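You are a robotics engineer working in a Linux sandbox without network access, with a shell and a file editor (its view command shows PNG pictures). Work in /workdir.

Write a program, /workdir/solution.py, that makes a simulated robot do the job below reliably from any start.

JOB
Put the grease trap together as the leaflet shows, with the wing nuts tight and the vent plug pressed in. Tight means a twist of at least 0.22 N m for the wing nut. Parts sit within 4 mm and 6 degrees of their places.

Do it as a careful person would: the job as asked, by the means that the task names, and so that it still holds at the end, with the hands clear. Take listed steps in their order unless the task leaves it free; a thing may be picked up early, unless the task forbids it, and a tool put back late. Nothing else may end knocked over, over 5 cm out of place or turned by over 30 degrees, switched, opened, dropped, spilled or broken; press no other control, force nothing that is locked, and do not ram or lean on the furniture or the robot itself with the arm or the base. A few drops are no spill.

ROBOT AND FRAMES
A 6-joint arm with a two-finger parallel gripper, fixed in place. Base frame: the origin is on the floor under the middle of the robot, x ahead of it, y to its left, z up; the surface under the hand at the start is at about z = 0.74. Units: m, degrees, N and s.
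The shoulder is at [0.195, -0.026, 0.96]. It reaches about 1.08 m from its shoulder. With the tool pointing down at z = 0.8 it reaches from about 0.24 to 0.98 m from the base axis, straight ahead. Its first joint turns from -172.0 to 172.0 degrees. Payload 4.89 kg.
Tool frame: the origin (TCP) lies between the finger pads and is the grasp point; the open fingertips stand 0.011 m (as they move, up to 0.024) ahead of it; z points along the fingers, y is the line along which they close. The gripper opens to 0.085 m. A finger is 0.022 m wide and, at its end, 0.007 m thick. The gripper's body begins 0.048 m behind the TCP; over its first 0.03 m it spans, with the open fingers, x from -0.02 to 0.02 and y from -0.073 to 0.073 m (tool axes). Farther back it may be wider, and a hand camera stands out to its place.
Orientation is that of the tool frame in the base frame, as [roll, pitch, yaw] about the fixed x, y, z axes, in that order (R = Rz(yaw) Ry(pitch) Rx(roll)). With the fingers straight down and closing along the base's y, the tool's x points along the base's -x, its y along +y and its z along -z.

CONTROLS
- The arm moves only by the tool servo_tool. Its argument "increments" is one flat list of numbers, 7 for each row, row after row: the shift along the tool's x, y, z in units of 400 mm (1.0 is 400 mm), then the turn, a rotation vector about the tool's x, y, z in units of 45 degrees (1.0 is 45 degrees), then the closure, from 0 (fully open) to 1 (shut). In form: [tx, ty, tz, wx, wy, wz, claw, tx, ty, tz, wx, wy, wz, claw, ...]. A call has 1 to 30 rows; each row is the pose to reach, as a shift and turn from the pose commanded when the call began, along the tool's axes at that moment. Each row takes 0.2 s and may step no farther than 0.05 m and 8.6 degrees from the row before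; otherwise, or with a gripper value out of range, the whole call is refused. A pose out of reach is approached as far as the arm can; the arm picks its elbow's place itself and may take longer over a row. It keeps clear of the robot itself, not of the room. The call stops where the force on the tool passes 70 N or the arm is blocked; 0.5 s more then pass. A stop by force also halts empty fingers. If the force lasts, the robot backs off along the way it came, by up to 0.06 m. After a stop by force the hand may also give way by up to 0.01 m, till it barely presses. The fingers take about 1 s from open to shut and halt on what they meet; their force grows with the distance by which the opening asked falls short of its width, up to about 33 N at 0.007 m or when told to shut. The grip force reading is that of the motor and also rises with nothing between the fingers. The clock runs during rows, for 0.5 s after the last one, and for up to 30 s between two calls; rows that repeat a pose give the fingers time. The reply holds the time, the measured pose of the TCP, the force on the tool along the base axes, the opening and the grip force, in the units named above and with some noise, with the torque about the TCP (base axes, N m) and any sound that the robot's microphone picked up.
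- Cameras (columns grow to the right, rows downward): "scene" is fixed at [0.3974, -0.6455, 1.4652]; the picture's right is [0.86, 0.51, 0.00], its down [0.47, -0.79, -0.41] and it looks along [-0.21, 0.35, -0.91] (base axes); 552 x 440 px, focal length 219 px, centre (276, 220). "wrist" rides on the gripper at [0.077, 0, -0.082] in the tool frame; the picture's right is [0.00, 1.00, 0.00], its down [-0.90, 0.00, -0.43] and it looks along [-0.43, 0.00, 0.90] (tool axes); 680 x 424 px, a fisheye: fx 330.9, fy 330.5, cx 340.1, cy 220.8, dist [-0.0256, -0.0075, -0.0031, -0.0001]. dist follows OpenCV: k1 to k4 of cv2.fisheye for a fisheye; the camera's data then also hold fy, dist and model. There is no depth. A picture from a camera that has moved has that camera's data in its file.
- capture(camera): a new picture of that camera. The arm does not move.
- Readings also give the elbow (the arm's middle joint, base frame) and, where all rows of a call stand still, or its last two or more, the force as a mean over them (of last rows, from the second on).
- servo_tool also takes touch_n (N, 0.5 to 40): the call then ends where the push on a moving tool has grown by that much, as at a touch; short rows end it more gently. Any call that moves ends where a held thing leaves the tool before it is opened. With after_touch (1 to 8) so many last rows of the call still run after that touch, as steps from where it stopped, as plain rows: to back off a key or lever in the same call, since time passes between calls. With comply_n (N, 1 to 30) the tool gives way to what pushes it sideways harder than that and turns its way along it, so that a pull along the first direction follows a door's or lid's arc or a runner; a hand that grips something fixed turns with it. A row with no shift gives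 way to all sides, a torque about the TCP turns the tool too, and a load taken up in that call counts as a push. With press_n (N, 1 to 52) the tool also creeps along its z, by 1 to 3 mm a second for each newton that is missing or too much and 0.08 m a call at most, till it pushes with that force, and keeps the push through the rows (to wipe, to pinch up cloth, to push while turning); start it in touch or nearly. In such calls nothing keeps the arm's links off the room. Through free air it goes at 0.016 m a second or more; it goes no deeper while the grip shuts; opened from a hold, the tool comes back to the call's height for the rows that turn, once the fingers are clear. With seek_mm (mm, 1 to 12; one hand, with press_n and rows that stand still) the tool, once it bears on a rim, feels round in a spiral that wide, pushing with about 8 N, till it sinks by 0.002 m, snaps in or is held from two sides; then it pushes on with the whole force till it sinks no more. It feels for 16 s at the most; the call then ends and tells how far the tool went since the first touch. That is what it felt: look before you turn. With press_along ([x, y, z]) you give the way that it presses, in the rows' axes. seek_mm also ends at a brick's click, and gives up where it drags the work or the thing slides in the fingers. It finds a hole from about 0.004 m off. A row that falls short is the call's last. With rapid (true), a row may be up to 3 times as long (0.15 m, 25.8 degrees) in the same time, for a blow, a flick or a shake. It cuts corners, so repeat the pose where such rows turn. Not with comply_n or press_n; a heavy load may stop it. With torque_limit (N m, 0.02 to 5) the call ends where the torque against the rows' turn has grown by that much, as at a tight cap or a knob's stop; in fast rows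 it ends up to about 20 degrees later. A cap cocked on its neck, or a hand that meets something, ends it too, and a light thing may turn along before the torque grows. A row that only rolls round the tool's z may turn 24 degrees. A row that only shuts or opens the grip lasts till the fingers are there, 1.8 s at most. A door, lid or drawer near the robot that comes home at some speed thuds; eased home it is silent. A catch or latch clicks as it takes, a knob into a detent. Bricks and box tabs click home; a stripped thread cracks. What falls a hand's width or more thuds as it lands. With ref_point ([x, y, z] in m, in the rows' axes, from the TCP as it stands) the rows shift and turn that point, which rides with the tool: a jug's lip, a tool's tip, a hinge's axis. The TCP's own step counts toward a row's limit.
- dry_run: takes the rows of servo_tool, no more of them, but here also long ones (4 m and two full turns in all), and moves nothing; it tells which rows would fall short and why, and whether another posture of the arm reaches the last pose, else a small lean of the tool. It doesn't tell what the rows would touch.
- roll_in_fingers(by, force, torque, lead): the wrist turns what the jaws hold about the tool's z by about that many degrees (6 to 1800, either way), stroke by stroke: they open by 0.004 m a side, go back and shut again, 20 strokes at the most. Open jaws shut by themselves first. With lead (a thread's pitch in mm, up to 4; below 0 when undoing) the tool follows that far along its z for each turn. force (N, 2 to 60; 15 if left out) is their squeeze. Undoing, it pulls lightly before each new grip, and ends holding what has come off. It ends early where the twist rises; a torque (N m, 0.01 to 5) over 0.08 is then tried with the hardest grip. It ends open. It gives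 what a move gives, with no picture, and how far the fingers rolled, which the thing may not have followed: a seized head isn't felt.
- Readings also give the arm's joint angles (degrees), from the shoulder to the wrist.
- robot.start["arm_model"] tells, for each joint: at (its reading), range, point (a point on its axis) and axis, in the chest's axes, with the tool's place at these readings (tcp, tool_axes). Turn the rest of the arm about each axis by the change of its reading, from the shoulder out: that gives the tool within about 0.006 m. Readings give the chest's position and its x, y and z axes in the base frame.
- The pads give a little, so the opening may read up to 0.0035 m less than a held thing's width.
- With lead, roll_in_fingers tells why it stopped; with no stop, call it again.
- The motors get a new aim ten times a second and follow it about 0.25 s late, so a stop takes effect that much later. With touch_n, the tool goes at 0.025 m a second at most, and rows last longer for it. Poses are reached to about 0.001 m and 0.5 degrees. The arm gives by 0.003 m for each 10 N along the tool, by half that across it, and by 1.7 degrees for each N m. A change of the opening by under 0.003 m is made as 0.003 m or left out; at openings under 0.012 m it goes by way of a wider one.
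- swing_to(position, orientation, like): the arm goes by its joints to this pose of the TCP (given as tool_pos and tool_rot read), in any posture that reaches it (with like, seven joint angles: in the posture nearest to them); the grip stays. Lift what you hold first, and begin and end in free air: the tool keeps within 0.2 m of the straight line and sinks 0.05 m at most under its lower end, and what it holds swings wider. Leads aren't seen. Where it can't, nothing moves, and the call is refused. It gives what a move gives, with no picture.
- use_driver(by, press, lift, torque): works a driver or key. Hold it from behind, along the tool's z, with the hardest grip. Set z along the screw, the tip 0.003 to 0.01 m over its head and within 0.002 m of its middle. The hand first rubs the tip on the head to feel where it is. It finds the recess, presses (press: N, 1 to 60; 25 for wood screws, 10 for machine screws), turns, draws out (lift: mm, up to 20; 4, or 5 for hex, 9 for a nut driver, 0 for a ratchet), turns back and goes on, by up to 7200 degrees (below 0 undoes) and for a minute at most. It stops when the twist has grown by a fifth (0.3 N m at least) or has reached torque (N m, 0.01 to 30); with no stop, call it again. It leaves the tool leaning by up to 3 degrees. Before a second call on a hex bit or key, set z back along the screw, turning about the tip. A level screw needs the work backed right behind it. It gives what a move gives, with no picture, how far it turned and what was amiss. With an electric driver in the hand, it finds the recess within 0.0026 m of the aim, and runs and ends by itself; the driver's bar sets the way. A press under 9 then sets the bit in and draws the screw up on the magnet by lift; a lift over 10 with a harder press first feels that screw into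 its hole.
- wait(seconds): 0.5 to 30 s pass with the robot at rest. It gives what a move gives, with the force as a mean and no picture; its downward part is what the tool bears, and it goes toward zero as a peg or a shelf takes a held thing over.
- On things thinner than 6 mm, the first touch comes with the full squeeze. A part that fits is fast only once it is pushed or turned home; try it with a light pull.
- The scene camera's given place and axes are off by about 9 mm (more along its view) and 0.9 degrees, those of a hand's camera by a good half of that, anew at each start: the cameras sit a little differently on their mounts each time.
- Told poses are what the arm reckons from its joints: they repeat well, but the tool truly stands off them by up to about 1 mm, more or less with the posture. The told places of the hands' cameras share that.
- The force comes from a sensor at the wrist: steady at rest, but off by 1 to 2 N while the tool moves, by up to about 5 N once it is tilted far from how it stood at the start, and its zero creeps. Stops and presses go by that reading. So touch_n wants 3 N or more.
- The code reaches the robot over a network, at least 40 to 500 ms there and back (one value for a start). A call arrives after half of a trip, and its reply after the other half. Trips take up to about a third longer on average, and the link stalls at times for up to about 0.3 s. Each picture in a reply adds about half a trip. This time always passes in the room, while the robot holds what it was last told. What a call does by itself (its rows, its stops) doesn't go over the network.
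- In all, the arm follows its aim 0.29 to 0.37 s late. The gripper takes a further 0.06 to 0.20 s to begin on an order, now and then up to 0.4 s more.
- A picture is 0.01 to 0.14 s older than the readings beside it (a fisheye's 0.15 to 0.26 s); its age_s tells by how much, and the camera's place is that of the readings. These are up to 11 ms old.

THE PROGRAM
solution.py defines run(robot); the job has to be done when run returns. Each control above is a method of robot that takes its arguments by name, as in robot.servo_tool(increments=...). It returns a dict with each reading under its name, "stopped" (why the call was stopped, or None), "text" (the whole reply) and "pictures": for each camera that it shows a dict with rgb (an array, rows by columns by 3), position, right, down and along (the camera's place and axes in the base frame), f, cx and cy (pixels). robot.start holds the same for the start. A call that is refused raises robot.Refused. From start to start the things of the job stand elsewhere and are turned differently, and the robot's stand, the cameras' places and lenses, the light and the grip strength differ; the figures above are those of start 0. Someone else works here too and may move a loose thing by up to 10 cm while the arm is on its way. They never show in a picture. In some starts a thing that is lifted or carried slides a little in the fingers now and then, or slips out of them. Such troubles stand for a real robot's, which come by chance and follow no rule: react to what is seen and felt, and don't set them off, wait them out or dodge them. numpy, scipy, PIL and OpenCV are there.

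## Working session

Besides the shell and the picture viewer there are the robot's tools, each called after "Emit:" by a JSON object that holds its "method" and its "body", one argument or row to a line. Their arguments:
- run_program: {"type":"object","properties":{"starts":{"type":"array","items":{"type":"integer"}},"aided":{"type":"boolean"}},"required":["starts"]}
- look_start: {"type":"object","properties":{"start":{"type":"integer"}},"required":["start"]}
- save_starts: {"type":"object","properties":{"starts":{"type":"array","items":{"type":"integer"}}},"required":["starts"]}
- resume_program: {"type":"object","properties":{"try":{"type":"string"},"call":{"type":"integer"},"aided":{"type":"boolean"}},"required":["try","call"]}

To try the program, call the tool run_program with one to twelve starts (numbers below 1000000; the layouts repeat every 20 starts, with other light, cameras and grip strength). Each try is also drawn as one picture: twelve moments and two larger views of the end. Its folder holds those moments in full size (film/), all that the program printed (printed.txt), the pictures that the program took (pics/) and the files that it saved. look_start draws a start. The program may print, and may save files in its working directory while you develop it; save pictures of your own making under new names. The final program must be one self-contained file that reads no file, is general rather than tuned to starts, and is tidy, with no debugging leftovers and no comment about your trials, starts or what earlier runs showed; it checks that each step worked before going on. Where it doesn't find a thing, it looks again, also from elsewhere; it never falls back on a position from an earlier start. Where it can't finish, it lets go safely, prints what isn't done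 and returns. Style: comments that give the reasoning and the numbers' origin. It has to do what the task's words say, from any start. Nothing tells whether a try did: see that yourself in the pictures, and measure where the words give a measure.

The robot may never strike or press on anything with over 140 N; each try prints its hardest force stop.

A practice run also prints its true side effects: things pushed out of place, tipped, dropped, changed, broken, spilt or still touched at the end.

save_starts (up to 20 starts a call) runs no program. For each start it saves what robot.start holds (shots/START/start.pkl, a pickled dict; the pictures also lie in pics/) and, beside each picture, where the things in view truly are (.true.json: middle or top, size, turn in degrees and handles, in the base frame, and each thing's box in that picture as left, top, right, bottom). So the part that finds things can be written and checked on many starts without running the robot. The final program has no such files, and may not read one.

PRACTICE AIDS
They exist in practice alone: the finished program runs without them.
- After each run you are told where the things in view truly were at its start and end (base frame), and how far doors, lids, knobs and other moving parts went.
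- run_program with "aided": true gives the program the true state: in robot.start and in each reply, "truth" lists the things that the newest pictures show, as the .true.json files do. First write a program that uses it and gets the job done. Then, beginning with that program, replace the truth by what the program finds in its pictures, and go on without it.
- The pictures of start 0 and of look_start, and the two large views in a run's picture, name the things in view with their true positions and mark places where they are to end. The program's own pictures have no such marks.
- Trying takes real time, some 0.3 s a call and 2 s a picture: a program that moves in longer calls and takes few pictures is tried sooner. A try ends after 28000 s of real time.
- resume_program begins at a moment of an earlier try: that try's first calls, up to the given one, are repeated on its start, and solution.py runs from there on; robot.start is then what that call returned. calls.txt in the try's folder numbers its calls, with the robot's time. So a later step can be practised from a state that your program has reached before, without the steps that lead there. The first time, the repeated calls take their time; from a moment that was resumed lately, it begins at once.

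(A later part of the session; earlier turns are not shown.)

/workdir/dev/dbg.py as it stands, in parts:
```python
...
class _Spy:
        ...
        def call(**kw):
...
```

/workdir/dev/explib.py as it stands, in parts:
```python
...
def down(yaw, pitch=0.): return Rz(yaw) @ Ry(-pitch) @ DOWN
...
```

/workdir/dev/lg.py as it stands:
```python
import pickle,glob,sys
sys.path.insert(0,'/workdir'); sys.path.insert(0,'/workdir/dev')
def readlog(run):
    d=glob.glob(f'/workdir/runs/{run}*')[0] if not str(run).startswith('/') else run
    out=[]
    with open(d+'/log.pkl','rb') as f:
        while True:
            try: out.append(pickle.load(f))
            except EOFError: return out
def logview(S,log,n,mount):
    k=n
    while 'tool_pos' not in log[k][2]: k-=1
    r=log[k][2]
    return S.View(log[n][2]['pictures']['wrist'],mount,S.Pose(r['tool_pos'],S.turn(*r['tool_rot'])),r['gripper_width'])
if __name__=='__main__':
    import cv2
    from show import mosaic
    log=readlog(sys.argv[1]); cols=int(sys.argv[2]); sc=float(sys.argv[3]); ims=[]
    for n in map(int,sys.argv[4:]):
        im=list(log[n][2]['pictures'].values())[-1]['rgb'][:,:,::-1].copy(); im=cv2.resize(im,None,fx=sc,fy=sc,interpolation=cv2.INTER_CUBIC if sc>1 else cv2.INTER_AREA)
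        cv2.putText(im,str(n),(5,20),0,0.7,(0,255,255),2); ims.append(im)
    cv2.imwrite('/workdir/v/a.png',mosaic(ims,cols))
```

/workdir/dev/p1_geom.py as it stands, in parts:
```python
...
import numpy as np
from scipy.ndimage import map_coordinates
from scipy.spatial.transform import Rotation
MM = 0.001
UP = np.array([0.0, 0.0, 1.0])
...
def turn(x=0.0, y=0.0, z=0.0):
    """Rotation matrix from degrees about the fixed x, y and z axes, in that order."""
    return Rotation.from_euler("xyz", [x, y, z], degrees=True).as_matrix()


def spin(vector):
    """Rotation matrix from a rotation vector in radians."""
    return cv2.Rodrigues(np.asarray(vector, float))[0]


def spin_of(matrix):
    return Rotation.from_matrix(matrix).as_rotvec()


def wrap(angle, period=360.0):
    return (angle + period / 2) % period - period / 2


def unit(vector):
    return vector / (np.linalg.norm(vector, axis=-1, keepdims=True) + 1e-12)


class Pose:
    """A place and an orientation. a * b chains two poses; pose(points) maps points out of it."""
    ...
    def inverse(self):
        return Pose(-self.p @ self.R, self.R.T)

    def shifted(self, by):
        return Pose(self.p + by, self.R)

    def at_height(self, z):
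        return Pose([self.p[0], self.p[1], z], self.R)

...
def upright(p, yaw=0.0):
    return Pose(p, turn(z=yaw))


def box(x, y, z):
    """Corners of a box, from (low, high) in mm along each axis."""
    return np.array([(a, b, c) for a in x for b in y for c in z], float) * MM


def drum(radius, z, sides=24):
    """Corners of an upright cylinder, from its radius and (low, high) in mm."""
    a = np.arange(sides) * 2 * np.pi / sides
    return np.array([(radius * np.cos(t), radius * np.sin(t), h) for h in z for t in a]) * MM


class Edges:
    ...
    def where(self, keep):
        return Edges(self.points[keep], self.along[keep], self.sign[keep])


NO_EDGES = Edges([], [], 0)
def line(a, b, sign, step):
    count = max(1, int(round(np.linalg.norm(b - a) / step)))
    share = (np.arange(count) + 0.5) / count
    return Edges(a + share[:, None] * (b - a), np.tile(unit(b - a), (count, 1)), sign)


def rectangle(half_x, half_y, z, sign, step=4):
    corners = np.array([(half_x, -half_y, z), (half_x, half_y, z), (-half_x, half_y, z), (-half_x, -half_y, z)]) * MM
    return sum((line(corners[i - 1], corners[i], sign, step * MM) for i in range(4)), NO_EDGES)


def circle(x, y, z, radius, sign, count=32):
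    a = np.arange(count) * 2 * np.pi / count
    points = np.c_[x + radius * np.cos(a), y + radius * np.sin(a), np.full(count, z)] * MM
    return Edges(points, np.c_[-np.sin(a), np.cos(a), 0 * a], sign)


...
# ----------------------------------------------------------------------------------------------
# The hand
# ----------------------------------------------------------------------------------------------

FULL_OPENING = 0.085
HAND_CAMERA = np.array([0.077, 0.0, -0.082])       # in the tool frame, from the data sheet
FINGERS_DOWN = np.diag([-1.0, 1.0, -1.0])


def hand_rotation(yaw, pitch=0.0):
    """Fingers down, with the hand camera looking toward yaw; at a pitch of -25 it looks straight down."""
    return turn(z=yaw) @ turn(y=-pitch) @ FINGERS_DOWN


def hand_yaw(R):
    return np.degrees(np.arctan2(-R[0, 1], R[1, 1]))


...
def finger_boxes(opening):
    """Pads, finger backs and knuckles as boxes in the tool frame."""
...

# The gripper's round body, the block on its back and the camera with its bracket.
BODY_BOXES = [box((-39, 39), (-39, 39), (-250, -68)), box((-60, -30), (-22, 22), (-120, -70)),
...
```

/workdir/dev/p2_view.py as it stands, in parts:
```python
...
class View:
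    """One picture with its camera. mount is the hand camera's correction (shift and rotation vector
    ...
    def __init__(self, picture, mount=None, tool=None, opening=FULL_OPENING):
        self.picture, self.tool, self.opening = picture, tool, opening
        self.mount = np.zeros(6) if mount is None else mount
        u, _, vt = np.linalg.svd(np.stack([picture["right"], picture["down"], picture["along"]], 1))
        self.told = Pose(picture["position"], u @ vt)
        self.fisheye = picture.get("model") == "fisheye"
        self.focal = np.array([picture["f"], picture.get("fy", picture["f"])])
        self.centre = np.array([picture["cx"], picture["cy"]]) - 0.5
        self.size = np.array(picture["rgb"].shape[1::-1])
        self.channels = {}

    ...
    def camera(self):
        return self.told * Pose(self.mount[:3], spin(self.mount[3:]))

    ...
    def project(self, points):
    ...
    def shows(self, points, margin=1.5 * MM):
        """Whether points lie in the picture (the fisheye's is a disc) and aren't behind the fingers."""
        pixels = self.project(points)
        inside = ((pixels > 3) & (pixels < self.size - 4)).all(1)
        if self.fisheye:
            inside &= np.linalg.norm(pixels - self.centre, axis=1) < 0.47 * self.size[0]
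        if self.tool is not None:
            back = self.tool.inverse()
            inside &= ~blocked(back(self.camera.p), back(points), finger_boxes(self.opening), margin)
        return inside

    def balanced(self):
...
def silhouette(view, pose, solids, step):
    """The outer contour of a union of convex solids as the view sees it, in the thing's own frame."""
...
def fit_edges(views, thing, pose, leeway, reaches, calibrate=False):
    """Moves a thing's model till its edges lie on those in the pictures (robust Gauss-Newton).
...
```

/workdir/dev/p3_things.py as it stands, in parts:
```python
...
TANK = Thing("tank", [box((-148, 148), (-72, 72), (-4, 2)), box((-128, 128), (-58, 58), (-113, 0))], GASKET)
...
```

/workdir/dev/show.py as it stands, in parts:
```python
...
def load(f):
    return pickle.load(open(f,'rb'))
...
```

```bash
cd /workdir/dev; cat > p2b_search.py <<'EOF'


def edge_field(views, grid, z, channel, power):
    """The direction in which a channel rises, as complex numbers on a level grid, averaged over the
    views. Only what truly lies at that level falls on the same cell in all of them. With power 2
    the angle is doubled, which makes a step up and a step down count alike."""
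    points = np.dstack([grid, np.full(grid.shape[:2], z)])
    total, count = 0, 0
    for view in views:
        pixels = view.project(points).astype(np.float32)
        image = cv2.GaussianBlur(cv2.remap(view.channel(channel), pixels, None, cv2.INTER_LINEAR), (0, 0), 0.8)
        slope = (cv2.Sobel(image, -1, 1, 0) + 1j * cv2.Sobel(image, -1, 0, 1)) / 8
        seen = view.shows(points[::3, ::3].reshape(-1, 3), 5 * MM).reshape(points[::3, ::3].shape[:2])
        seen = cv2.resize(seen.astype(np.float32), slope.shape, interpolation=cv2.INTER_LINEAR) > 0.99
        total, count = total + seen * (slope / (np.abs(slope) + 2.5)) ** power, count + seen
    return (total / np.maximum(count, min(2, len(views)))).astype(np.complex64)


def candidates(views, thing, middle, span, most):
    """The upright poses, within span of middle and at its level, whose cues match the views best."""
    size = np.abs(thing.corners[:, :2]).max()
    cell = np.clip(size / 12, 1.5 * MM, 3 * MM)
    n = next_fast_len(int(2 * (span + size) / cell))
    steps = (np.arange(n) - n // 2) * cell
    grid = np.dstack(np.meshgrid(steps, steps)) + middle[:2]
    groups = []
    for edges, channel in thing.cues:
        for z, power in {(p[2], 1 if s else 2) for p, s in zip(edges.points, edges.sign)}:
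            part = edges.where((edges.points[:, 2] == z) & ((edges.sign == 0) == (power == 2)))
            outward = (part.along[:, 1] - 1j * part.along[:, 0]) * np.where(part.sign, part.sign, 1)
            field = fft2(edge_field(views, grid, middle[2] + z, channel, power))
            groups.append((field, (part.points[:, 0] + 1j * part.points[:, 1]) / cell, outward, power))
    best, best_yaw = np.full((n, n), -np.inf), np.zeros((n, n))
    for yaw in np.arange(0, min(max(thing.period, 1), 180), np.degrees(1.5 * cell / size)):
        turned, spectrum = np.exp(1j * np.radians(yaw)), 0
        for field, places, outward, power in groups:
            kernel = np.zeros((n, n), np.complex64)
            at = np.round(places * turned)
            np.add.at(kernel, (at.imag.astype(int), at.real.astype(int)), (outward * turned) ** power)
            spectrum = spectrum + field * np.conj(fft2(kernel))
        score = ifft2(spectrum).real / sum(len(group[1]) for group in groups)
        best_yaw[score > best] = yaw
        best = np.maximum(best, score)
    best[np.linalg.norm(grid - middle[:2], axis=2) > span] = 0
    found = []
    while len(found) < most and best.max() > 0.15:
        peak = np.unravel_index(best.argmax(), best.shape)
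        found.append(upright([*grid[peak], middle[2]], best_yaw[peak])); found[-1].score = best.max()
        best[np.linalg.norm(grid - grid[peak], axis=2) < max(0.5 * size, 15 * MM)] = 0
    return found
EOF
python3 - <<'EOF'
import re
s=open('/workdir/dev/p1_geom.py').read()
if 'scipy.fft' not in s:
    s=s.replace("from scipy.ndimage","from scipy.fft import fft2, ifft2, next_fast_len\nfrom scipy.ndimage")
open('/workdir/dev/p1_geom.py','w').write(s)
EOF
cat > shots.py <<'EOF'
import pickle,json,glob,numpy as np,types
def build(*parts):
    m=types.ModuleType('S'); exec(''.join(open(f'/workdir/dev/{p}.py').read() for p in parts),m.__dict__); return m
def shot(s):
    st=pickle.load(open(f'/workdir/shots/{s}/start.pkl','rb')); T={}
    for f in glob.glob(f'/workdir/shots/{s}/pics/*.true.json'):
        j=json.load(open(f))
        for t in (j if isinstance(j,list) else j['things']): T[(t['name'],tuple(t['centre']))]=t
    return st,list(T.values())
EOF
cat > t10.py <<'EOF'
import sys,time
from shots import *
S=build('p1_geom','p2_view','p2b_search','p3_things')
S.TANK.cues=[(S.GASKET+S.rectangle(124,57,0,-1),'grey')] if sys.argv[1]=='b' else [(S.GASKET,'grey')]
for s in range(int(sys.argv[2]),int(sys.argv[3])):
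    st,T=shot(s); tk=[t for t in T if 'tank' in t['name']][0]
    out=[]
    for cam in ('scene','wrist'):
        v=S.View(st['pictures'][cam]) if cam=='scene' else S.View(st['pictures'][cam],None,S.Pose(st['tool_pos'],S.turn(*st['tool_rot'])))
        t=time.time(); C=S.candidates([v],S.TANK,np.array([0.4,0,S.TANK_TOP]),0.8,3); dt=time.time()-t
        r=[]
        for c in C:
            f=S.fit_edges([v],S.TANK,c,(10,10,15,0,0,3),(3,2,2))
            r.append('%3.0f/%3.0f s%.2f u%.2f n%d'%(np.linalg.norm(c.p[:2]-tk['centre'][:2])*1000,S.wrap(c.yaw-tk['yaw'],180),c.score,f.support,f.count))
        out.append(' ; '.join(r))
    print(s,'%.1f'%dt,' || '.join(out))
EOF
python3 t10.py a 0 20
```

```text
0 0.9  15/  1 s0.94 u1.00 n196 ; 307/  4 s0.59 u0.56 n196 ; 255/ -3 s0.54 u0.67 n196 || 252/ 88 s0.59 u0.59 n196 ; 465/-44 s0.37 u0.43 n129 ; 286/ 89 s0.36 u0.37 n196
1 0.9   4/  1 s0.93 u1.00 n196 ; 248/ 10 s0.54 u0.60 n196 ; 498/-88 s0.51 u0.49 n196 ||   7/ -1 s0.67 u0.98 n160 ; 219/  1 s0.53 u0.49 n196 ; 274/ 87 s0.52 u0.44 n196
2 1.0  15/ -0 s0.79 u1.00 n196 ; 265/ 88 s0.51 u0.58 n196 ; 458/ 85 s0.48 u0.56 n196 || 153/ -0 s0.50 u0.46 n196 ; 306/ -2 s0.46 u0.65 n178 ; 626/ -6 s0.46 u0.82 n120
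3 1.0  27/ -1 s0.72 u0.99 n196 ; 463/ -2 s0.58 u0.64 n192 ; 431/ -2 s0.55 u0.70 n196 || 252/ 89 s0.44 u0.57 n196 ;  93/ -4 s0.41 u0.32 n163 ; 138/ -1 s0.40 u0.43 n196
4 1.0  16/  1 s0.79 u0.92 n196 ; 216/ 28 s0.62 u0.69 n196 ; 241/ 28 s0.51 u0.61 n196 ||   3/  1 s0.53 u0.98 n161 ; 240/-58 s0.48 u0.40 n182 ; 258/ 24 s0.39 u0.35 n161
5 0.9  15/  1 s0.81 u0.99 n196 ; 247/  5 s0.54 u0.62 n196 ; 245/-84 s0.50 u0.60 n196 ||   2/ -1 s0.58 u0.97 n170 ; 109/  1 s0.43 u0.41 n196 ; 184/-89 s0.42 u0.45 n173
6 1.1   6/  2 s0.83 u0.99 n196 ; 238/-79 s0.56 u0.72 n196 ; 149/ 11 s0.55 u0.72 n196 || 292/ 12 s0.44 u0.45 n196 ; 139/  0 s0.41 u0.31 n180 ; 380/-79 s0.40 u0.41 n196
7 1.1 445/-63 s0.60 u0.84 n196 ; 478/-63 s0.60 u0.83 n196 ;  18/  1 s0.58 u0.66 n196 ||   6/ -1 s0.68 u0.99 n196 ; 255/-51 s0.49 u0.43 n196 ;  80/ -1 s0.40 u0.51 n196
8 1.0  16/ -1 s0.90 u1.00 n196 ; 406/-53 s0.60 u0.71 n196 ; 378/-53 s0.57 u0.76 n196 ||   6/ -1 s0.82 u0.98 n196 ; 198/ 37 s0.61 u0.62 n164 ; 230/-57 s0.48 u0.44 n196
9 1.0  16/  1 s0.89 u1.00 n196 ; 254/ 63 s0.59 u0.60 n196 ;  84/ -1 s0.49 u0.57 n196 || 378/ 67 s0.45 u0.43 n196 ; 480/ 67 s0.43 u0.53 n182 ; 306/-24 s0.41 u0.55 n165
10 1.0  12/ -2 s0.83 u0.98 n196 ; 461/ 83 s0.54 u0.56 n196 ;  72/ -2 s0.53 u0.62 n196 ||   3/ -0 s0.79 u0.83 n196 ;  77/ -0 s0.46 u0.79 n131 ; 103/ -0 s0.45 u0.44 n196
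11 0.9   9/ -1 s0.93 u1.00 n196 ; 240/ -6 s0.58 u0.70 n196 ; 303/ 87 s0.56 u0.71 n196 || 328/ 74 s0.46 u0.38 n196 ; 271/-13 s0.42 u0.49 n175 ; 436/ 78 s0.38 u0.63 n137
12 0.8  15/ -1 s0.69 u0.99 n196 ; 131/ -1 s0.47 u0.41 n196 ; 313/-14 s0.46 u0.53 n196 ||   8/  0 s0.63 u0.93 n184 ;  84/ -1 s0.56 u0.49 n196 ; 239/ 82 s0.40 u0.47 n188
13 0.8  14/  0 s0.89 u1.00 n196 ; 294/ 23 s0.58 u0.68 n196 ; 113/-88 s0.54 u0.68 n196 ||   8/  0 s0.77 u0.97 n196 ;  69/  0 s0.52 u0.58 n196 ; 611/-87 s0.44 u0.55 n196
14 0.7  16/ -1 s0.90 u1.00 n196 ; 282/ 26 s0.59 u0.66 n196 ; 236/-68 s0.51 u0.62 n196 || 358/ 27 s0.47 u0.71 n148 ; 476/-65 s0.38 u0.64 n148 ; 396/ 29 s0.36 u0.36 n178
15 0.7  19/  0 s0.70 u0.98 n196 ; 293/  0 s0.68 u0.68 n196 ; 140/ -2 s0.49 u0.69 n196 || 250/ -2 s0.57 u0.65 n196 ; 322/-89 s0.43 u0.45 n183 ; 256/ 89 s0.43 u0.67 n131
16 0.7  11/ -0 s0.84 u0.94 n196 ; 288/ -0 s0.57 u0.62 n196 ; 765/  3 s0.53 u0.64 n196 ||   6/ -0 s0.92 u1.00 n196 ;  82/ -0 s0.51 u0.61 n196 ;  69/ -0 s0.44 u0.52 n196
17 0.7   7/  1 s0.86 u0.98 n196 ; 258/-18 s0.60 u0.67 n196 ;  95/  1 s0.43 u0.53 n196 || 197/-20 s0.50 u0.37 n196 ;  16/ -1 s0.47 u0.41 n164 ; 105/-90 s0.37 u0.42 n196
18 0.6   3/ -1 s0.89 u1.00 n196 ; 703/ 86 s0.67 u0.83 n196 ; 872/ 86 s0.65 u0.84 n195 ||   6/  0 s0.59 u0.97 n162 ; 275/ -3 s0.53 u0.45 n196 ;  77/  0 s0.43 u0.67 n153
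19 0.6   1/  0 s0.63 u0.90 n196 ; 283/  4 s0.61 u0.68 n196 ; 531/-85 s0.55 u0.53 n196 || 322/  4 s0.57 u0.55 n196 ; 395/  2 s0.51 u0.60 n196 ; 243/ 86 s0.36 u0.17 n179
```

```bash
cd /workdir/dev; sed -i "s/^S.TANK.cues=.*/S.TANK.cues=[({'a':S.GASKET,'b':S.GASKET+S.rectangle(123,56,0,-1),'c':S.GASKET+S.rectangle(148,72,0,0,8)}[sys.argv[1]],'grey')]/" t10.py; python3 t10.py b 0 20 | cut -c1-180 > /tmp/b.txt & python3 t10.py c 0 20 | cut -c1-180 > /tmp/c.txt; wait; cut -d'|' -f1 /tmp/b.txt; echo; cut -d'|' -f1 /tmp/c.txt
```

```text
0 0.7  29/  1 s0.52 u0.98 n196 ; 255/ -3 s0.44 u0.67 n196 ; 615/-89 s0.40 u0.50 n196 
1 0.7   4/  1 s0.53 u1.00 n196 ; 507/  3 s0.39 u0.53 n196 ; 185/  1 s0.37 u0.54 n196 
2 0.7  15/  1 s0.68 u1.00 n196 ; 110/ -0 s0.41 u0.59 n196 ;  64/  1 s0.41 u0.58 n196 
3 0.6  27/ -1 s0.56 u0.99 n196 ; 131/ -1 s0.43 u0.63 n196 ; 416/ 86 s0.36 u0.58 n196 
4 0.6  16/  1 s0.57 u0.92 n196 ;  87/  1 s0.40 u0.58 n196 ;  81/  1 s0.39 u0.61 n196 
5 0.7   1/  1 s0.63 u0.89 n196 ; 147/  3 s0.41 u0.56 n196 ; 250/  6 s0.41 u0.62 n196 
6 0.7  22/  2 s0.61 u0.71 n196 ; 344/  2 s0.49 u0.57 n183 ;  63/  2 s0.45 u0.62 n196 
7 0.6 456/-65 s0.60 u0.79 n196 ; 481/-63 s0.53 u0.83 n196 ; 442/-65 s0.44 u0.61 n196 
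8 0.7  16/ -1 s0.65 u1.00 n196 ; 383/-53 s0.45 u0.79 n196 ;  93/ -1 s0.44 u0.56 n196 
9 0.6  17/  1 s0.73 u1.00 n196 ;  81/ -1 s0.44 u0.58 n196 ; 276/ 63 s0.43 u0.63 n193 
10 0.7  12/ -2 s0.43 u0.98 n196 ; 649/ 80 s0.38 u0.71 n196 ; 521/-11 s0.38 u0.53 n196 
11 0.7   9/ -1 s0.70 u1.00 n196 ;  84/ -1 s0.41 u0.60 n196 ; 208/-13 s0.39 u0.50 n196 
12 0.7   8/ -1 s0.65 u1.00 n196 ;  79/  0 s0.43 u0.58 n196 ; 313/-12 s0.41 u0.51 n196 
13 0.7  14/  0 s0.59 u1.00 n196 ; 281/ 23 s0.39 u0.58 n196 ; 192/  9 s0.37 u0.58 n196 
14 0.7  16/ -1 s0.61 u1.00 n196 ;  83/ -1 s0.42 u0.58 n196 ; 286/ 27 s0.40 u0.65 n196 
15 0.6  28/  0 s0.48 u0.81 n196 ; 296/  0 s0.41 u0.68 n196 ;  56/  0 s0.37 u0.76 n196 
16 0.6   8/ -0 s0.57 u0.94 n196 ; 136/ -0 s0.44 u0.68 n196 ; 288/  2 s0.43 u0.62 n196 
17 0.6   7/  1 s0.67 u0.98 n196 ; 261/-18 s0.42 u0.67 n196 ;  85/  1 s0.40 u0.53 n196 
18 0.7   3/ -1 s0.75 u1.00 n196 ;  88/ -1 s0.43 u0.68 n196 ;  74/ -1 s0.40 u0.59 n196 
19 0.7   1/  0 s0.48 u0.90 n196 ; 283/  5 s0.47 u0.68 n196 ; 175/  4 s0.39 u0.66 n196 

0 1.0  15/  1 s0.87 u1.00 n196 ; 307/  4 s0.43 u0.56 n196 ; 257/ -3 s0.42 u0.67 n196 
1 1.0   4/  1 s0.81 u1.00 n196 ; 246/ 10 s0.44 u0.58 n196 ; 188/  1 s0.41 u0.53 n196 
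2 1.0  15/ -0 s0.68 u1.00 n196 ; 242/ -6 s0.40 u0.50 n196 ; 462/ 85 s0.39 u0.57 n196 
3 1.0  27/ -1 s0.54 u0.99 n196 ; 458/ -2 s0.42 u0.62 n196 ; 104/ -1 s0.37 u0.62 n196 
4 1.1  16/  1 s0.69 u0.92 n196 ; 215/ 28 s0.48 u0.68 n196 ; 240/ 28 s0.38 u0.58 n196 
5 1.0  18/  1 s0.69 u0.93 n196 ;  64/  1 s0.43 u0.64 n196 ; 435/-82 s0.41 u0.51 n162 
6 1.0   6/  2 s0.75 u0.99 n196 ; 238/-79 s0.42 u0.72 n196 ; 143/  4 s0.42 u0.65 n196 
7 1.0  18/  1 s0.51 u0.66 n196 ; 283/ 36 s0.41 u0.66 n196 ; 539/-63 s0.39 u0.69 n196 
8 1.1  18/ -1 s0.78 u1.00 n196 ; 415/-53 s0.45 u0.62 n196 ; 384/-53 s0.44 u0.68 n196 
9 1.0  16/  1 s0.73 u1.00 n196 ; 255/ 63 s0.46 u0.60 n196 ;  80/  1 s0.40 u0.56 n196 
10 1.0  10/ -2 s0.71 u0.98 n196 ; 463/ 80 s0.44 u0.58 n196 ;  72/ -2 s0.43 u0.62 n196 
11 1.0  11/ -1 s0.83 u1.00 n196 ; 398/ 80 s0.44 u0.63 n196 ; 242/ -6 s0.44 u0.68 n196 
12 1.0   8/ -1 s0.58 u1.00 n196 ; 316/-12 s0.37 u0.52 n196 ;  79/ -1 s0.36 u0.59 n196 
13 1.1  14/  0 s0.74 u1.00 n196 ; 295/ 23 s0.44 u0.68 n196 ; 193/  9 s0.42 u0.56 n196 
14 1.1  17/ -1 s0.77 u1.00 n196 ; 286/ 26 s0.48 u0.65 n196 ;  83/ -1 s0.42 u0.58 n196 
15 1.1  19/  0 s0.58 u0.98 n196 ; 296/ -2 s0.44 u0.68 n196 ;  90/  0 s0.38 u0.59 n196 
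16 1.0   8/ -0 s0.79 u0.94 n196 ; 764/  3 s0.47 u0.65 n196 ; 290/ -0 s0.46 u0.61 n196 
17 1.0   7/  1 s0.70 u0.98 n196 ; 263/-18 s0.44 u0.67 n196 ;  77/  1 s0.35 u0.60 n196 
18 1.0   3/ -1 s0.77 u1.00 n196 ; 735/ 86 s0.55 u0.84 n196 ; 872/ 86 s0.51 u0.84 n195 
19 0.9   1/  0 s0.52 u0.90 n196 ; 283/  4 s0.44 u0.68 n196 ; 536/-83 s0.38 u0.53 n196 
```

```bash
cd /workdir/dev; python3 - <<'EOF'
s=open('p1_geom.py').read()
s=s[:s.index("# The gripper's round body")]
s+='''def hand_points(opening):
    """Points along the hand's outer edges, 6 mm apart: fingers, round body, the block on its back, camera."""
    points = [drum(39, np.arange(-150, -60, 10))]
    for corners in finger_boxes(opening) + [box((-60, -30), (-22, 22), (-120, -70)), box((30, 104), (-25, 25), (-125, -66))]:
        points.append(corners)
        points += [line(a, b, 0, 6 * MM).points for a, b in combinations(corners, 2) if (a != b).sum() == 1]
    return np.vstack(points)


def gap(points, pose, corners):
    """The least distance from the points to the block under a thing's top (negative inside it)."""
    local = pose.inverse()(points)
    out = np.maximum(local - corners.max(0), (corners.min(0) - local) * [1, 1, 0] - UP)
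    return (np.linalg.norm(np.maximum(out, 0), axis=1) + np.minimum(out.max(1), 0)).min()


# The arm, from its model: the first joint's axis at shoulder height, the wrist's offsets and,
# a little short of the 0.817 m of the straight arm, the farthest that the wrist is asked to go.
SHOULDER = np.array([0.06, 0.0, 0.96])
WRIST_BACK, WRIST_SIDE, WRIST_OUT = 0.242, 0.134, 0.100
STRETCH = 0.803
WRIST_RANGE = 168      # the last joint stops at 175 degrees


def posture(hand):
    """For a pose of the tool: how far the arm is stretched, its heading, and the last joint's angle."""
    x, y, z = hand.R.T
    wrist = hand.p - WRIST_BACK * z - SHOULDER
    heading = np.arctan2(wrist[1], wrist[0]) - np.arcsin(min(1.0, WRIST_SIDE / np.hypot(*wrist[:2])))
    left = np.array([-np.sin(heading), np.cos(heading), 0])
    out = unit(np.cross(z, left))
    stretch = np.linalg.norm(wrist - WRIST_OUT * out - WRIST_SIDE * left)
    return stretch, np.degrees(heading), np.degrees(np.arctan2(out @ y, -out @ x))


def wrist_angle(hand):
    return posture(hand)[2]


def within_reach(hand):
    """The pose, drawn in toward the robot as far as need be."""
    for _ in range(3):
        stretch, heading, _ = posture(hand)
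        hand = hand.shifted(turn(z=heading) @ [min(0.0, STRETCH - stretch), 0, 0])
    return hand


def viewpoint(target, distance, yaw, pitch):
    """A pose from which the hand camera looks at the target, with the yaw eased off the wrist's stop."""
    for _ in range(2):
        R = hand_rotation(yaw, pitch)
        hand = Pose(target - R @ (HAND_CAMERA + distance * CAMERA_AXIS), R)
        angle = wrist_angle(hand)
        yaw += angle - np.clip(angle, 5 - WRIST_RANGE, WRIST_RANGE - 5)
    return hand
'''
s=s.replace('''HAND_CAMERA = np.array([0.077, 0.0, -0.082])       # in the tool frame, from the data sheet
''','''HAND_CAMERA = np.array([0.077, 0.0, -0.082])       # place and axis in the tool frame, from the data sheet
CAMERA_AXIS = np.array([-0.43, 0.0, 0.903])
''')
s=s.replace("import cv2\n","import copy\nfrom itertools import combinations, product\n\nimport cv2\n",1)
s=s.replace('''def hand_rotation(yaw, pitch=0.0):
    """Fingers down, with the hand camera looking toward yaw; at a pitch of -25 it looks straight down."""
    return turn(z=yaw) @ turn(y=-pitch) @ FINGERS_DOWN''','''def hand_rotation(yaw, pitch=0.0, roll=0.0):
    """Fingers down, with the hand camera looking toward yaw; at a pitch of -25 it looks straight down."""
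    return turn(roll, 0, yaw) @ turn(y=-pitch) @ FINGERS_DOWN''')
s=s.replace('''    def at_height(self, z):''','''    def raised(self, by):
        return self.shifted(UP * by)

    def turned(self, degrees):
        """Turned about its own z."""
        return Pose(self.p, self.R @ turn(z=degrees))

    def at_height(self, z):''')
s=s.replace("# The hand\n","# The hand and the arm's reach\n")
open('p1_geom.py','w').write(s)

s=open('p2_view.py').read()
s=s.replace('''        self.picture, self.tool, self.opening = picture, tool, opening
''','''        self.picture, self.tool, self.screens = picture, tool, finger_boxes(opening)
''')
s=s.replace("finger_boxes(self.opening), margin)\n        return inside\n",'''self.screens, margin)
        return inside

    def past(self, corners):
        """This view, less what lies behind a held thing (its corners in the tool frame)."""
        view = copy.copy(self)
        view.screens = self.screens + [corners]
        return view
''')
open('p2_view.py','w').write(s)
EOF
cat > p3_things.py <<'EOF'


# ----------------------------------------------------------------------------------------------
# The kit. Sizes are in mm, measured on the parts; each frame has z up and its origin on the top face.
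# ----------------------------------------------------------------------------------------------

TABLE = 0.740
TRAY = TABLE + 4 * MM


class Thing:
    """solids: its convex pieces. marks: edges of its top side that show in brightness. paint: its
    colour, if its contour shows by that. period: the turn after which it looks the same (0: round).
    cues: the level outlines to search for, each with its channel."""

    def __init__(self, name, solids, marks=NO_EDGES, paint=None, period=360, cues=None):
        self.name, self.solids, self.marks, self.paint, self.period = name, solids, marks, paint, period
        self.cues = cues or [(marks, "grey")]
        self.corners = np.vstack(solids)
        self.height = -self.corners[:, 2].min()
        self.size = np.abs(self.corners[:, :2]).max()

    def outlines(self, view, pose):
        found = [(self.marks, "grey")] if len(self.marks.points) else []
        if self.paint:
            found.append((silhouette(view, pose, self.solids, min(3 * MM, self.size / 10)), self.paint))
        return found


class Part(Thing):
    """A thing that is put in. seat: its origin in the tank's frame; rim: the level there of what
    it is lowered past. width: what the fingers close on; grip_z: the level of the fingertips in its
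    own frame; opening: the fingers' opening around it; across: the hand's yaws relative to it.
    leeway: how far off a guess of its pose may be (mm along, degrees about its axes)."""

    def handled(self, seat, width, opening, grip_z, across=(0,), rim=0, stand=None, leeway=(6, 6, 1, 0, 0, 6)):
        self.seat, self.rim = Pose(np.array(seat) * MM), rim * MM
        self.width, self.opening, self.grip_z, self.across = width * MM, opening * MM, grip_z * MM, across
        self.level = TRAY + (self.height if stand is None else stand * MM)
        self.leeway = (*leeway[:5], leeway[5] if self.period else 0)
        return self


def baffle(colour, x):
    top_edge = line(np.array([0, -53.5, 0]) * MM, np.array([0, 53.5, 0]) * MM, 0, 3 * MM)
    part = Part(colour + " baffle", [box((-1.5, 1.5), (-53.5, 53.5), (-95, 0))], NO_EDGES, colour, 180, [(top_edge, colour)])
    return part.handled((x, 0, -8.5), 3, 20, -18, across=(90,), leeway=(6, 6, 1, 0, 2, 6))


def tube(name, head, bore, head_height, shank, height, paint=None):
    rings = circle(0, 0, 0, head, -1) + circle(0, 0, 0, bore, 1)
    cues = [(rings, "grey")] + ([(circle(0, 0, 0, head, -1), paint)] if paint else [])
    return Part(name, [drum(head, (-head_height, 0)), drum(shank, (-height, -head_height))], rings, paint, 0, cues)


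def wing(side):
    outline = [(5, -9), (15.5, -5), (18, 6), (14, 10), (6, 0)]
    return np.array([(side * x, y, z) for x, z in outline for y in (-1.8, 1.8)]) * MM


# The tank's origin is in the middle of the gasket's top, 113 mm over the table; x points to the outlet.
TANK_TOP = TABLE + 113 * MM
STUD_TOP, LID_TOP = 17, 3
STUDS = [(138, 48), (-138, -48), (138, -48), (-138, 48)]      # crosswise, so that the lid is drawn down evenly
GASKET = rectangle(131, 64, 0, 1)
TANK = Thing("tank", [box((-152, 152), (-72, 72), (-113, 0))], GASKET, period=180,
             cues=[(GASKET + rectangle(148, 72, 0, 0, 8), "grey")])
# Only the cup's ring, which is off the middle, tells the empty tank's ends apart.
CUP_RING = Thing("cup ring", TANK.solids, circle(36, 0, -33.5, 29.5, 0, 48) + circle(36, 0, -33.5, 25.5, 0, 48))

BLUE, YELLOW, GREEN = baffle("blue", -75), baffle("yellow", -3), baffle("green", 75)
BASKET = Part("strainer basket", [box((-28, 28), (-28, 28), (-90, 0))],
              rectangle(28, 28, 0, -1) + rectangle(26, 26, 0, 1), None, 90,
              [(rectangle(29, 29, 0, -1) + rectangle(25, 25, 0, 1), "grey")]).handled((-39, 0, -13.5), 56, 72, -15)
CUP = tube("skimming cup", 27.5, 21.3, 20, 23.5, 65, "orange").handled((36, 0, -13), 55, 72, -14)
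INLET = tube("inlet pipe", 18, 10.6, 24, 13.5, 54).handled((-102, 0, -9.5), 35, 52, -15)
OUTLET = tube("outlet pipe", 18, 10.6, 24, 13.5, 84).handled((102, 0, -9.5), 35, 52, -15)

# The lid's origin is in the middle of its plate; x points to the vent. It may lie aslant on its tray's rails.
VENT = Thing("vent", [drum(11.5, (0, 8))], circle(85, 0, 8, 7.1, 1, 24))
PLATE = rectangle(148, 72, 0, 0, 6)
HANDLE = rectangle(43, 8, 29, 1)
LID = Part("lid", [box((-148, 148), (-72, 72), (-3, 0)), box((-43, 43), (-8, 8), (20, 30))],
           sum((circle(x, y, 0, 4.1, 1, 10) for x, y in STUDS), PLATE + VENT.marks), cues=[(PLATE + HANDLE, "grey")])
LID.handled((0, 0, LID_TOP), 16, 35, 12, across=(0, 180), rim=STUD_TOP, stand=9, leeway=(6, 6, 5, 4, 4, 4))

# A nut's origin is on top of its hub, with x along the wings, which rise 10 mm above it. Held by the
# hub, it stays in line with the tool, and once the hub slips the pads drive the wings.
NUT = Part("wing nut", [drum(6.5, (-11, 0), 16), wing(1), wing(-1)], circle(0, 0, 0, 3.3, 1, 14), "brass", 180,
           [(rectangle(18, 3, 0, -1, 2) + circle(0, 0, 0, 6.5, -1, 16), "brass")])
NUT.handled((0, 0, LID_TOP + 11), 13, 30, -7, rim=STUD_TOP, stand=10, leeway=(5, 5, 3, 0, 0, 15))
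PLUG = Part("vent plug", [drum(12, (-14, 0)), drum(6.5, (-24, -14))], NO_EDGES, "red", 0, [(circle(0, 0, 0, 12, -1), "red")])
PLUG.handled((85, 0, 26), 24, 44, -9, rim=STUD_TOP, stand=26)
EOF
cat > p4_arm.py <<'EOF'


# ----------------------------------------------------------------------------------------------
# Moving
# ----------------------------------------------------------------------------------------------

class Trouble(Exception):
    """A step didn't work."""


class Arm:
    """Moves the tool to poses in the base frame and keeps the latest readings."""

    def __init__(self, robot):
        self.robot, self.mount = robot, np.zeros(6)
        self.note(robot.start)
        self.aim = self.pose                       # the commanded pose, from which rows count
        self.claw = float(np.clip(1 - self.opening / FULL_OPENING, 0, 1))

    def note(self, reply):
        self.reply = reply
        self.pose = Pose(reply["tool_pos"], turn(*reply["tool_rot"]))
        self.opening = reply["gripper_width"]
        self.twist = reply["moment"][2]

    def send(self, poses, claws=None, **options):
        """Runs through the poses, 30 rows a call. Returns why it stopped early, or None."""
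        claws = claws or [self.claw] * len(poses)
        for first in range(0, len(poses), 30):
            back, rows = self.aim.inverse(), []
            for pose, self.claw in zip(poses[first:first + 30], claws[first:]):
                step = back * pose
                rows += [*step.p / 0.4, *np.degrees(spin_of(step.R)) / 45, self.claw]
            self.note(self.robot.servo_tool(increments=[float(v) for v in rows], **options))
            stopped = self.reply["stopped"]
            # A stop or a press leaves the command where the tool got to. Where only the height
            # is in doubt the rest is kept, since the measured pose is up to 1 mm off the command.
            if options.keys() & {"seek_mm", "comply_n"} or (stopped and "row's line" not in self.reply["text"]):
                self.aim = self.pose
            else:
                self.aim = pose.at_height(self.pose.p[2]) if stopped or "press_n" in options else pose
            if stopped:
                return stopped
        return None

    def path(self, goals, step):
        """Rows along straight lines through the goals, with a half step at both ends of each leg."""
        poses, start = [], self.aim
        for goal in goals:
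            shift, rotation = goal.p - start.p, spin_of(goal.R @ start.R.T)
            count = int(np.ceil(max(np.linalg.norm(shift) / step, np.degrees(np.linalg.norm(rotation)) / 8, 1)))
            shares = np.r_[(np.arange(count) + 0.5) / count, 1] if count > 1 else [1]
            for share in shares:
                pose = within_reach(Pose(start.p + share * shift, spin(share * rotation) @ start.R))
                last = poses[-1] if poses else self.aim
                if np.linalg.norm(pose.p - last.p) > 0.049:
                    poses.append(Pose((pose.p + last.p) / 2, pose.R))
                poses.append(pose)
            start = goal
        return poses

    def move(self, *goals, step=0.04, rest=1):
        """Through free air; any stop is a trouble."""
        poses = self.path(goals, step)
        stopped = self.send(poses + poses[-1:] * rest)
        if stopped:
            raise Trouble(f"the arm was stopped: {stopped}")

    def travel(self, goal, height, opening=None):
        """Up to the height, across and down to the goal. On the way the hand turns in the sense
        that doesn't take the last joint past its stop."""
        if opening is not None:
            self.claw = 1 - opening / FULL_OPENING
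        start = self.aim
        (_, heading, angle), (_, end_heading, end_angle) = posture(start), posture(goal)
        yaw, end_yaw = hand_yaw(start.R), hand_yaw(goal.R)
        sweep = angle - end_angle + wrap(end_heading - heading)
        sweep += wrap(end_yaw - yaw - sweep)
        lean, end_lean = turn(z=-yaw) @ start.R, turn(z=-end_yaw) @ goal.R
        a, b = start.at_height(max(start.p[2], height)), goal.at_height(max(goal.p[2], height))
        if start.p[2] > height:
            a = start
        legs = int(abs(sweep) // 120) + 1
        way = [Pose(a.p + s * (b.p - a.p), turn(z=yaw + s * sweep) @ spin(s * spin_of(end_lean @ lean.T)) @ lean)
               for s in np.arange(1, legs + 1) / legs]
        self.move(*[a] * (a is not start), *way, *[goal] * (goal.p[2] < height))

    def lower(self, to, force=6):
        """Straight down to a height, slowly; says whether it ended at a touch of that many newtons."""
        return self.send(self.path([self.aim.at_height(to)], 0.04), touch_n=force) is not None

    def press(self, force, rows=8, **options):
        self.send([self.aim] * rows, press_n=force, press_along=[float(v) for v in -UP @ self.aim.R], **options)

    def grip(self, opening):
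        self.send([self.aim] * 2, [1 - opening / FULL_OPENING] * 2)

    def settle(self, goal, point=(0, 0, 0)):
        """Goes to the goal and trims the command till a point that rides with the tool is where the
        goal puts it. The joints stick a little, so misses under 0.6 mm can't be trimmed away."""
        self.move(goal)
        for _ in range(2):
            miss, twist = goal(point) - self.pose(point), spin_of(goal.R @ self.pose.R.T)
            askew = np.linalg.norm(twist) > np.radians(0.5)
            if np.linalg.norm(miss[:2]) < 0.6 * MM and not askew:
                break
            R = spin(0.6 * twist * askew) @ self.aim.R
            self.move(Pose(self.aim(point) + 0.7 * miss - R @ point, R))

    def look(self, camera="wrist"):
        return self.view(self.robot.capture(camera=camera), camera)

    def view(self, reply, camera):
        picture = reply["pictures"][camera]
        return View(picture, self.mount, self.pose, self.opening) if camera == "wrist" else View(picture)
EOF
python3 - <<'EOF'
from shots import *
import sys
S=build('p1_geom','p2_view','p2b_search','p3_things','p4_arm')
from lg import readlog
err=[]
for run in ('005','007'):
    for name,kw,d in readlog(run):
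        if 'tool_pos' in d:
            h=S.Pose(d['tool_pos'],S.turn(*d['tool_rot'])); st,hd,a=S.posture(h); j=d['joint angles']
            err.append((hd-j[0],a-j[-1],1000*(st-np.sqrt(.425**2+.392**2+2*.425*.392*np.cos(np.radians(j[3]))))))
err=np.array(err); print(err.mean(0),np.abs(err).max(0))
EOF
```

```text
[ 0.00026103 -0.00023414 -0.03688771] [0.07140915 0.1224287  0.6116578 ]
```

```bash
cd /workdir/dev; cat > p5_find.py <<'EOF'


# ----------------------------------------------------------------------------------------------
# Finding things
# ----------------------------------------------------------------------------------------------

ROUGH, FINE = (8, 5, 3, 2), (4, 3, 2)      # search widths in pixels, round by round
CLEAR = 0.93                               # at this height the empty hand passes over the finished trap
MOVED = 0.13                               # how far around its last place a thing is looked for first


def apart(a, b):
    return np.linalg.norm(a.p[:2] - b.p[:2])


def facing(views, pose, mark):
    """The pose or its half turn, whichever clearly shows the mark; None if neither does."""
    poses = pose, pose.turned(180)
    a, b = (fit_edges(views, mark, p, (1.5, 1.5, 1.5, 0, 0, 0), (3, 2)).support for p in poses)
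    _say('facing', mark.name, round(a, 2), round(b, 2))  #DBG
    return poses[int(b > a)] if abs(a - b) > 0.2 else None


def matches(views, part, middle, span, most=4):
    """The places within span of middle at which the views show the part, best first."""
    poses = candidates(views, part, np.r_[middle[:2], part.level], span, most)
    fits = [fit_edges(views, part, pose, part.leeway, FINE) for pose in poses]
    _say('matches', part.name, [(_ps(f.pose), round(p.score, 2), round(f.support, 2), f.count) for f, p in zip(fits, poses)])  #DBG
    return sorted((fit for fit in fits if fit.support > part.doubt), key=lambda fit: -fit.support)


class Bench:
    """Knows where the tank and the loose parts are, and looks for them."""

    def __init__(self, arm):
        self.arm = arm
        self.tank = None
        self.views = []            # the latest overview of the bench
        self.places = {}           # part: where such parts were last seen

    def look_at(self, target, distance, yaw, pitch, opening=None):
        self.arm.travel(viewpoint(target, distance, yaw, pitch), CLEAR, opening)
        return self.arm.look()

    def heading(self):
        return np.degrees(np.arctan2(*(self.tank.p - SHOULDER)[1::-1]))

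    def find_tank(self):
        """Looks in the first pictures, then all round from higher up. The hand only turns on the
        spot for that, since nothing is known yet about the walls."""
        arm = self.arm
        views = [arm.view(arm.robot.start, camera) for camera in ("scene", "wrist")]
        for angle in (0, 80, 160, -80, -160, None):
            # A single picture with an uncorrected camera leaves the height in doubt, too.
            fits = [fit_edges([view], TANK, pose, (10, 10, 15, 0, 0, 3), (3, 2, 2)) for view in views
                    for pose in candidates([view], TANK, np.array([0.4, 0, TANK_TOP]), 0.8, 2)]
            _say('tank?', [(_ps(f.pose), round(f.support, 2), f.count) for f in fits])  #DBG
            fits = [fit for fit in fits if fit.support > 0.87 and fit.count > 140]
            if fits:
                self.tank = max(fits, key=lambda fit: fit.support).pose.at_height(TANK_TOP)
                view = self.tank_from_above()
                if view:
                    return view
            if angle is not None:
                high = Pose([*arm.aim.p[:2], 1.15], hand_rotation(posture(arm.aim)[1] - angle, 10))
                arm.travel(high, 1.15, FULL_OPENING)
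                views = [arm.look("scene"), arm.look()]
        raise Trouble("the tank wasn't found")

    def tank_from_above(self):
        """Finds the tank near its last place. Returns the view, or None."""
        view = self.look_at(self.tank.p + turn(z=self.heading()) @ [0.06, 0, 0], 0.36, self.heading(), -15)
        for pose in candidates([view], TANK, self.tank.p, MOVED, 2):
            fit = fit_edges([view], TANK, pose, (10, 10, 6, 0, 0, 3), ROUGH)
            _say('tank above', _ps(fit.pose), round(fit.support, 2), fit.count)  #DBG
            if fit.support > 0.75:
                self.tank = upright([*fit.pose.p[:2], TANK_TOP], self.tank.yaw + wrap(fit.pose.yaw - self.tank.yaw, 180))
                return view
        return None

    def beside_tank(self, side, across, reach=0.0):
        """A view of the bench to the tank's left (side 1) or right (-1). The fingers hide the picture's
        far part, so the camera aims 80 mm beyond the middle of what it is to show."""
        yaw = self.heading() + 90 * side * across
        middle = self.tank.p + turn(z=self.heading()) @ [0.03 + reach, 0.3 * side, -0.07]
        return self.look_at(middle + turn(z=yaw) @ [0.08, 0, 0], 0.42, yaw, -5, FULL_OPENING)

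    def survey(self):
        """Takes the overview and corrects the hand camera's mount on the tank: views from opposite
        sides, near and far, only agree on the gasket's place once the mount is right."""
        for _ in range(3):
            views = [self.find_tank() if self.tank is None else self.tank_from_above()]
            if views[0] is None:
                self.tank = None
                continue
            views += [self.beside_tank(1, False), self.beside_tank(1, True)]
            yaw = self.heading() + 90 + wrap(self.tank.yaw - self.heading(), 180)
            views += [self.look_at(self.tank.p, 0.2, yaw + half, -22) for half in (0, 180)]
            views += [self.beside_tank(-1, True), self.beside_tank(-1, False)]
            fit = fit_edges(views, TANK, self.tank, (10, 10, 0.5, 0, 0, 3), (16, 10, 6, 3, 2), calibrate=True)
            tank = facing(views[3:5], fit.pose, CUP_RING)
            _say('tank', _ps(fit.pose), round(fit.support, 2), fit.count, self.arm.mount.round(4))  #DBG
            if fit.support > 0.75 and tank:
                self.tank, self.views = tank, views
                return
            self.arm.mount[:] = 0
        raise Trouble("the tank couldn't be measured")

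    def over_tank(self, pose):
        return gap(pose.p[None], self.tank, TANK.corners + [0, 0, 0.1]) < 0

    def note_places(self, part, views):
        fits = matches(views, part, self.tank.p, 0.62, 9 if part is NUT else 5)
        self.places[part] = [fit.pose for fit in fits if not self.over_tank(fit.pose)][:4 if part is NUT else 1]
EOF
python3 - <<'EOF'
s=open('p3_things.py').read()
s=s.replace('''        self.leeway = (*leeway''','''        self.doubt = 0.5
        self.leeway = (*leeway''')
open('p3_things.py','w').write(s)
EOF
cat > e6.py <<'EOF'

def run(robot):
    arm = Arm(robot); b = Bench(arm)
    b.survey()
    for part in (YELLOW, GREEN, BLUE, BASKET, CUP, OUTLET, INLET, LID, NUT, PLUG):
        b.note_places(part, b.views)
    print('end')
EOF
cat > dbg.py <<'EOF'


import pickle as _pickle, time as _time
class _Spy:
    def __init__(s, robot):
        s.r = robot; s.start = robot.start; s.Refused = robot.Refused; s.n = 0; s.f = open('log.pkl', 'wb'); s.t = open('calls.log', 'w')
        _pickle.dump(('start', {}, robot.start), s.f); s.truth = robot.start.get('truth'); s.t0 = _time.time()
    def __getattr__(s, name):
        def call(**kw):
            try: d = getattr(s.r, name)(**kw)
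            except s.Refused as e:
                s.t.write(f'REFUSED {name} {kw} {e}\n'); s.t.flush(); raise
            s.n += 1
            if d.get('truth'): s.truth = d['truth']
            _pickle.dump((name, kw, d), s.f); s.f.flush()
            opts = {k: (v if k != 'press_along' else '') for k, v in kw.items() if k != 'increments'}
            skip = ('clock', 'tool_pos', 'tool_rot', 'ft_force', 'moment', 'gripper_width', 'gripper_force', 'joint angles', 'elbow', 'chest', 'joints allow', 'taken', 'mean force')
            extra = [l.replace('the force on the tool changed by as much as was asked; the commanded pose now lies on the row\'s line, as far along as the tool got', 'TOUCH') for l in d['text'].split('\n') if not l.startswith(skip)]
            if 'tool_pos' in d:
                s.t.write(f"{s.n} t{d['clock']} r{len(kw.get('increments', []))//7} {opts or ''} p{d['tool_pos']} {d['tool_rot']} F{d.get('mean force', d['ft_force'])} M{d['moment'][2]} w{d['gripper_width']} g{d['gripper_force']} j{d['joint angles'][-1]} {' | '.join(extra)}\n")
            else: s.t.write(f"{s.n} {name} {opts['camera'] if name == 'capture' else ''} real{_time.time() - s.t0:.0f} {' | '.join(extra)}\n")
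            s.t.flush()
            return d
        return call
def _say(*a):
    _spy.t.write('# ' + ' '.join(str(x) for x in a).replace('np.float64', '').replace('np.float32', '') + '\n'); _spy.t.flush()
def _ps(P): return '[%.1f %.1f %.1f | %.2f %.2f %.2f]' % (*(P.p * 1000), *Rotation.from_matrix(P.R).as_euler('xyz', degrees=True))
_run = run
def run(robot):
    global _spy
    _spy = _Spy(robot)
    _run(_spy)
EOF
cat p1_geom.py p2_view.py p2b_search.py p3_things.py p4_arm.py p5_find.py e6.py dbg.py > ../solution.py; python3 -c "import ast;ast.parse(open('../solution.py').read())"; cd ..; python3 -c "import solution"
```

```text
(no output)
```

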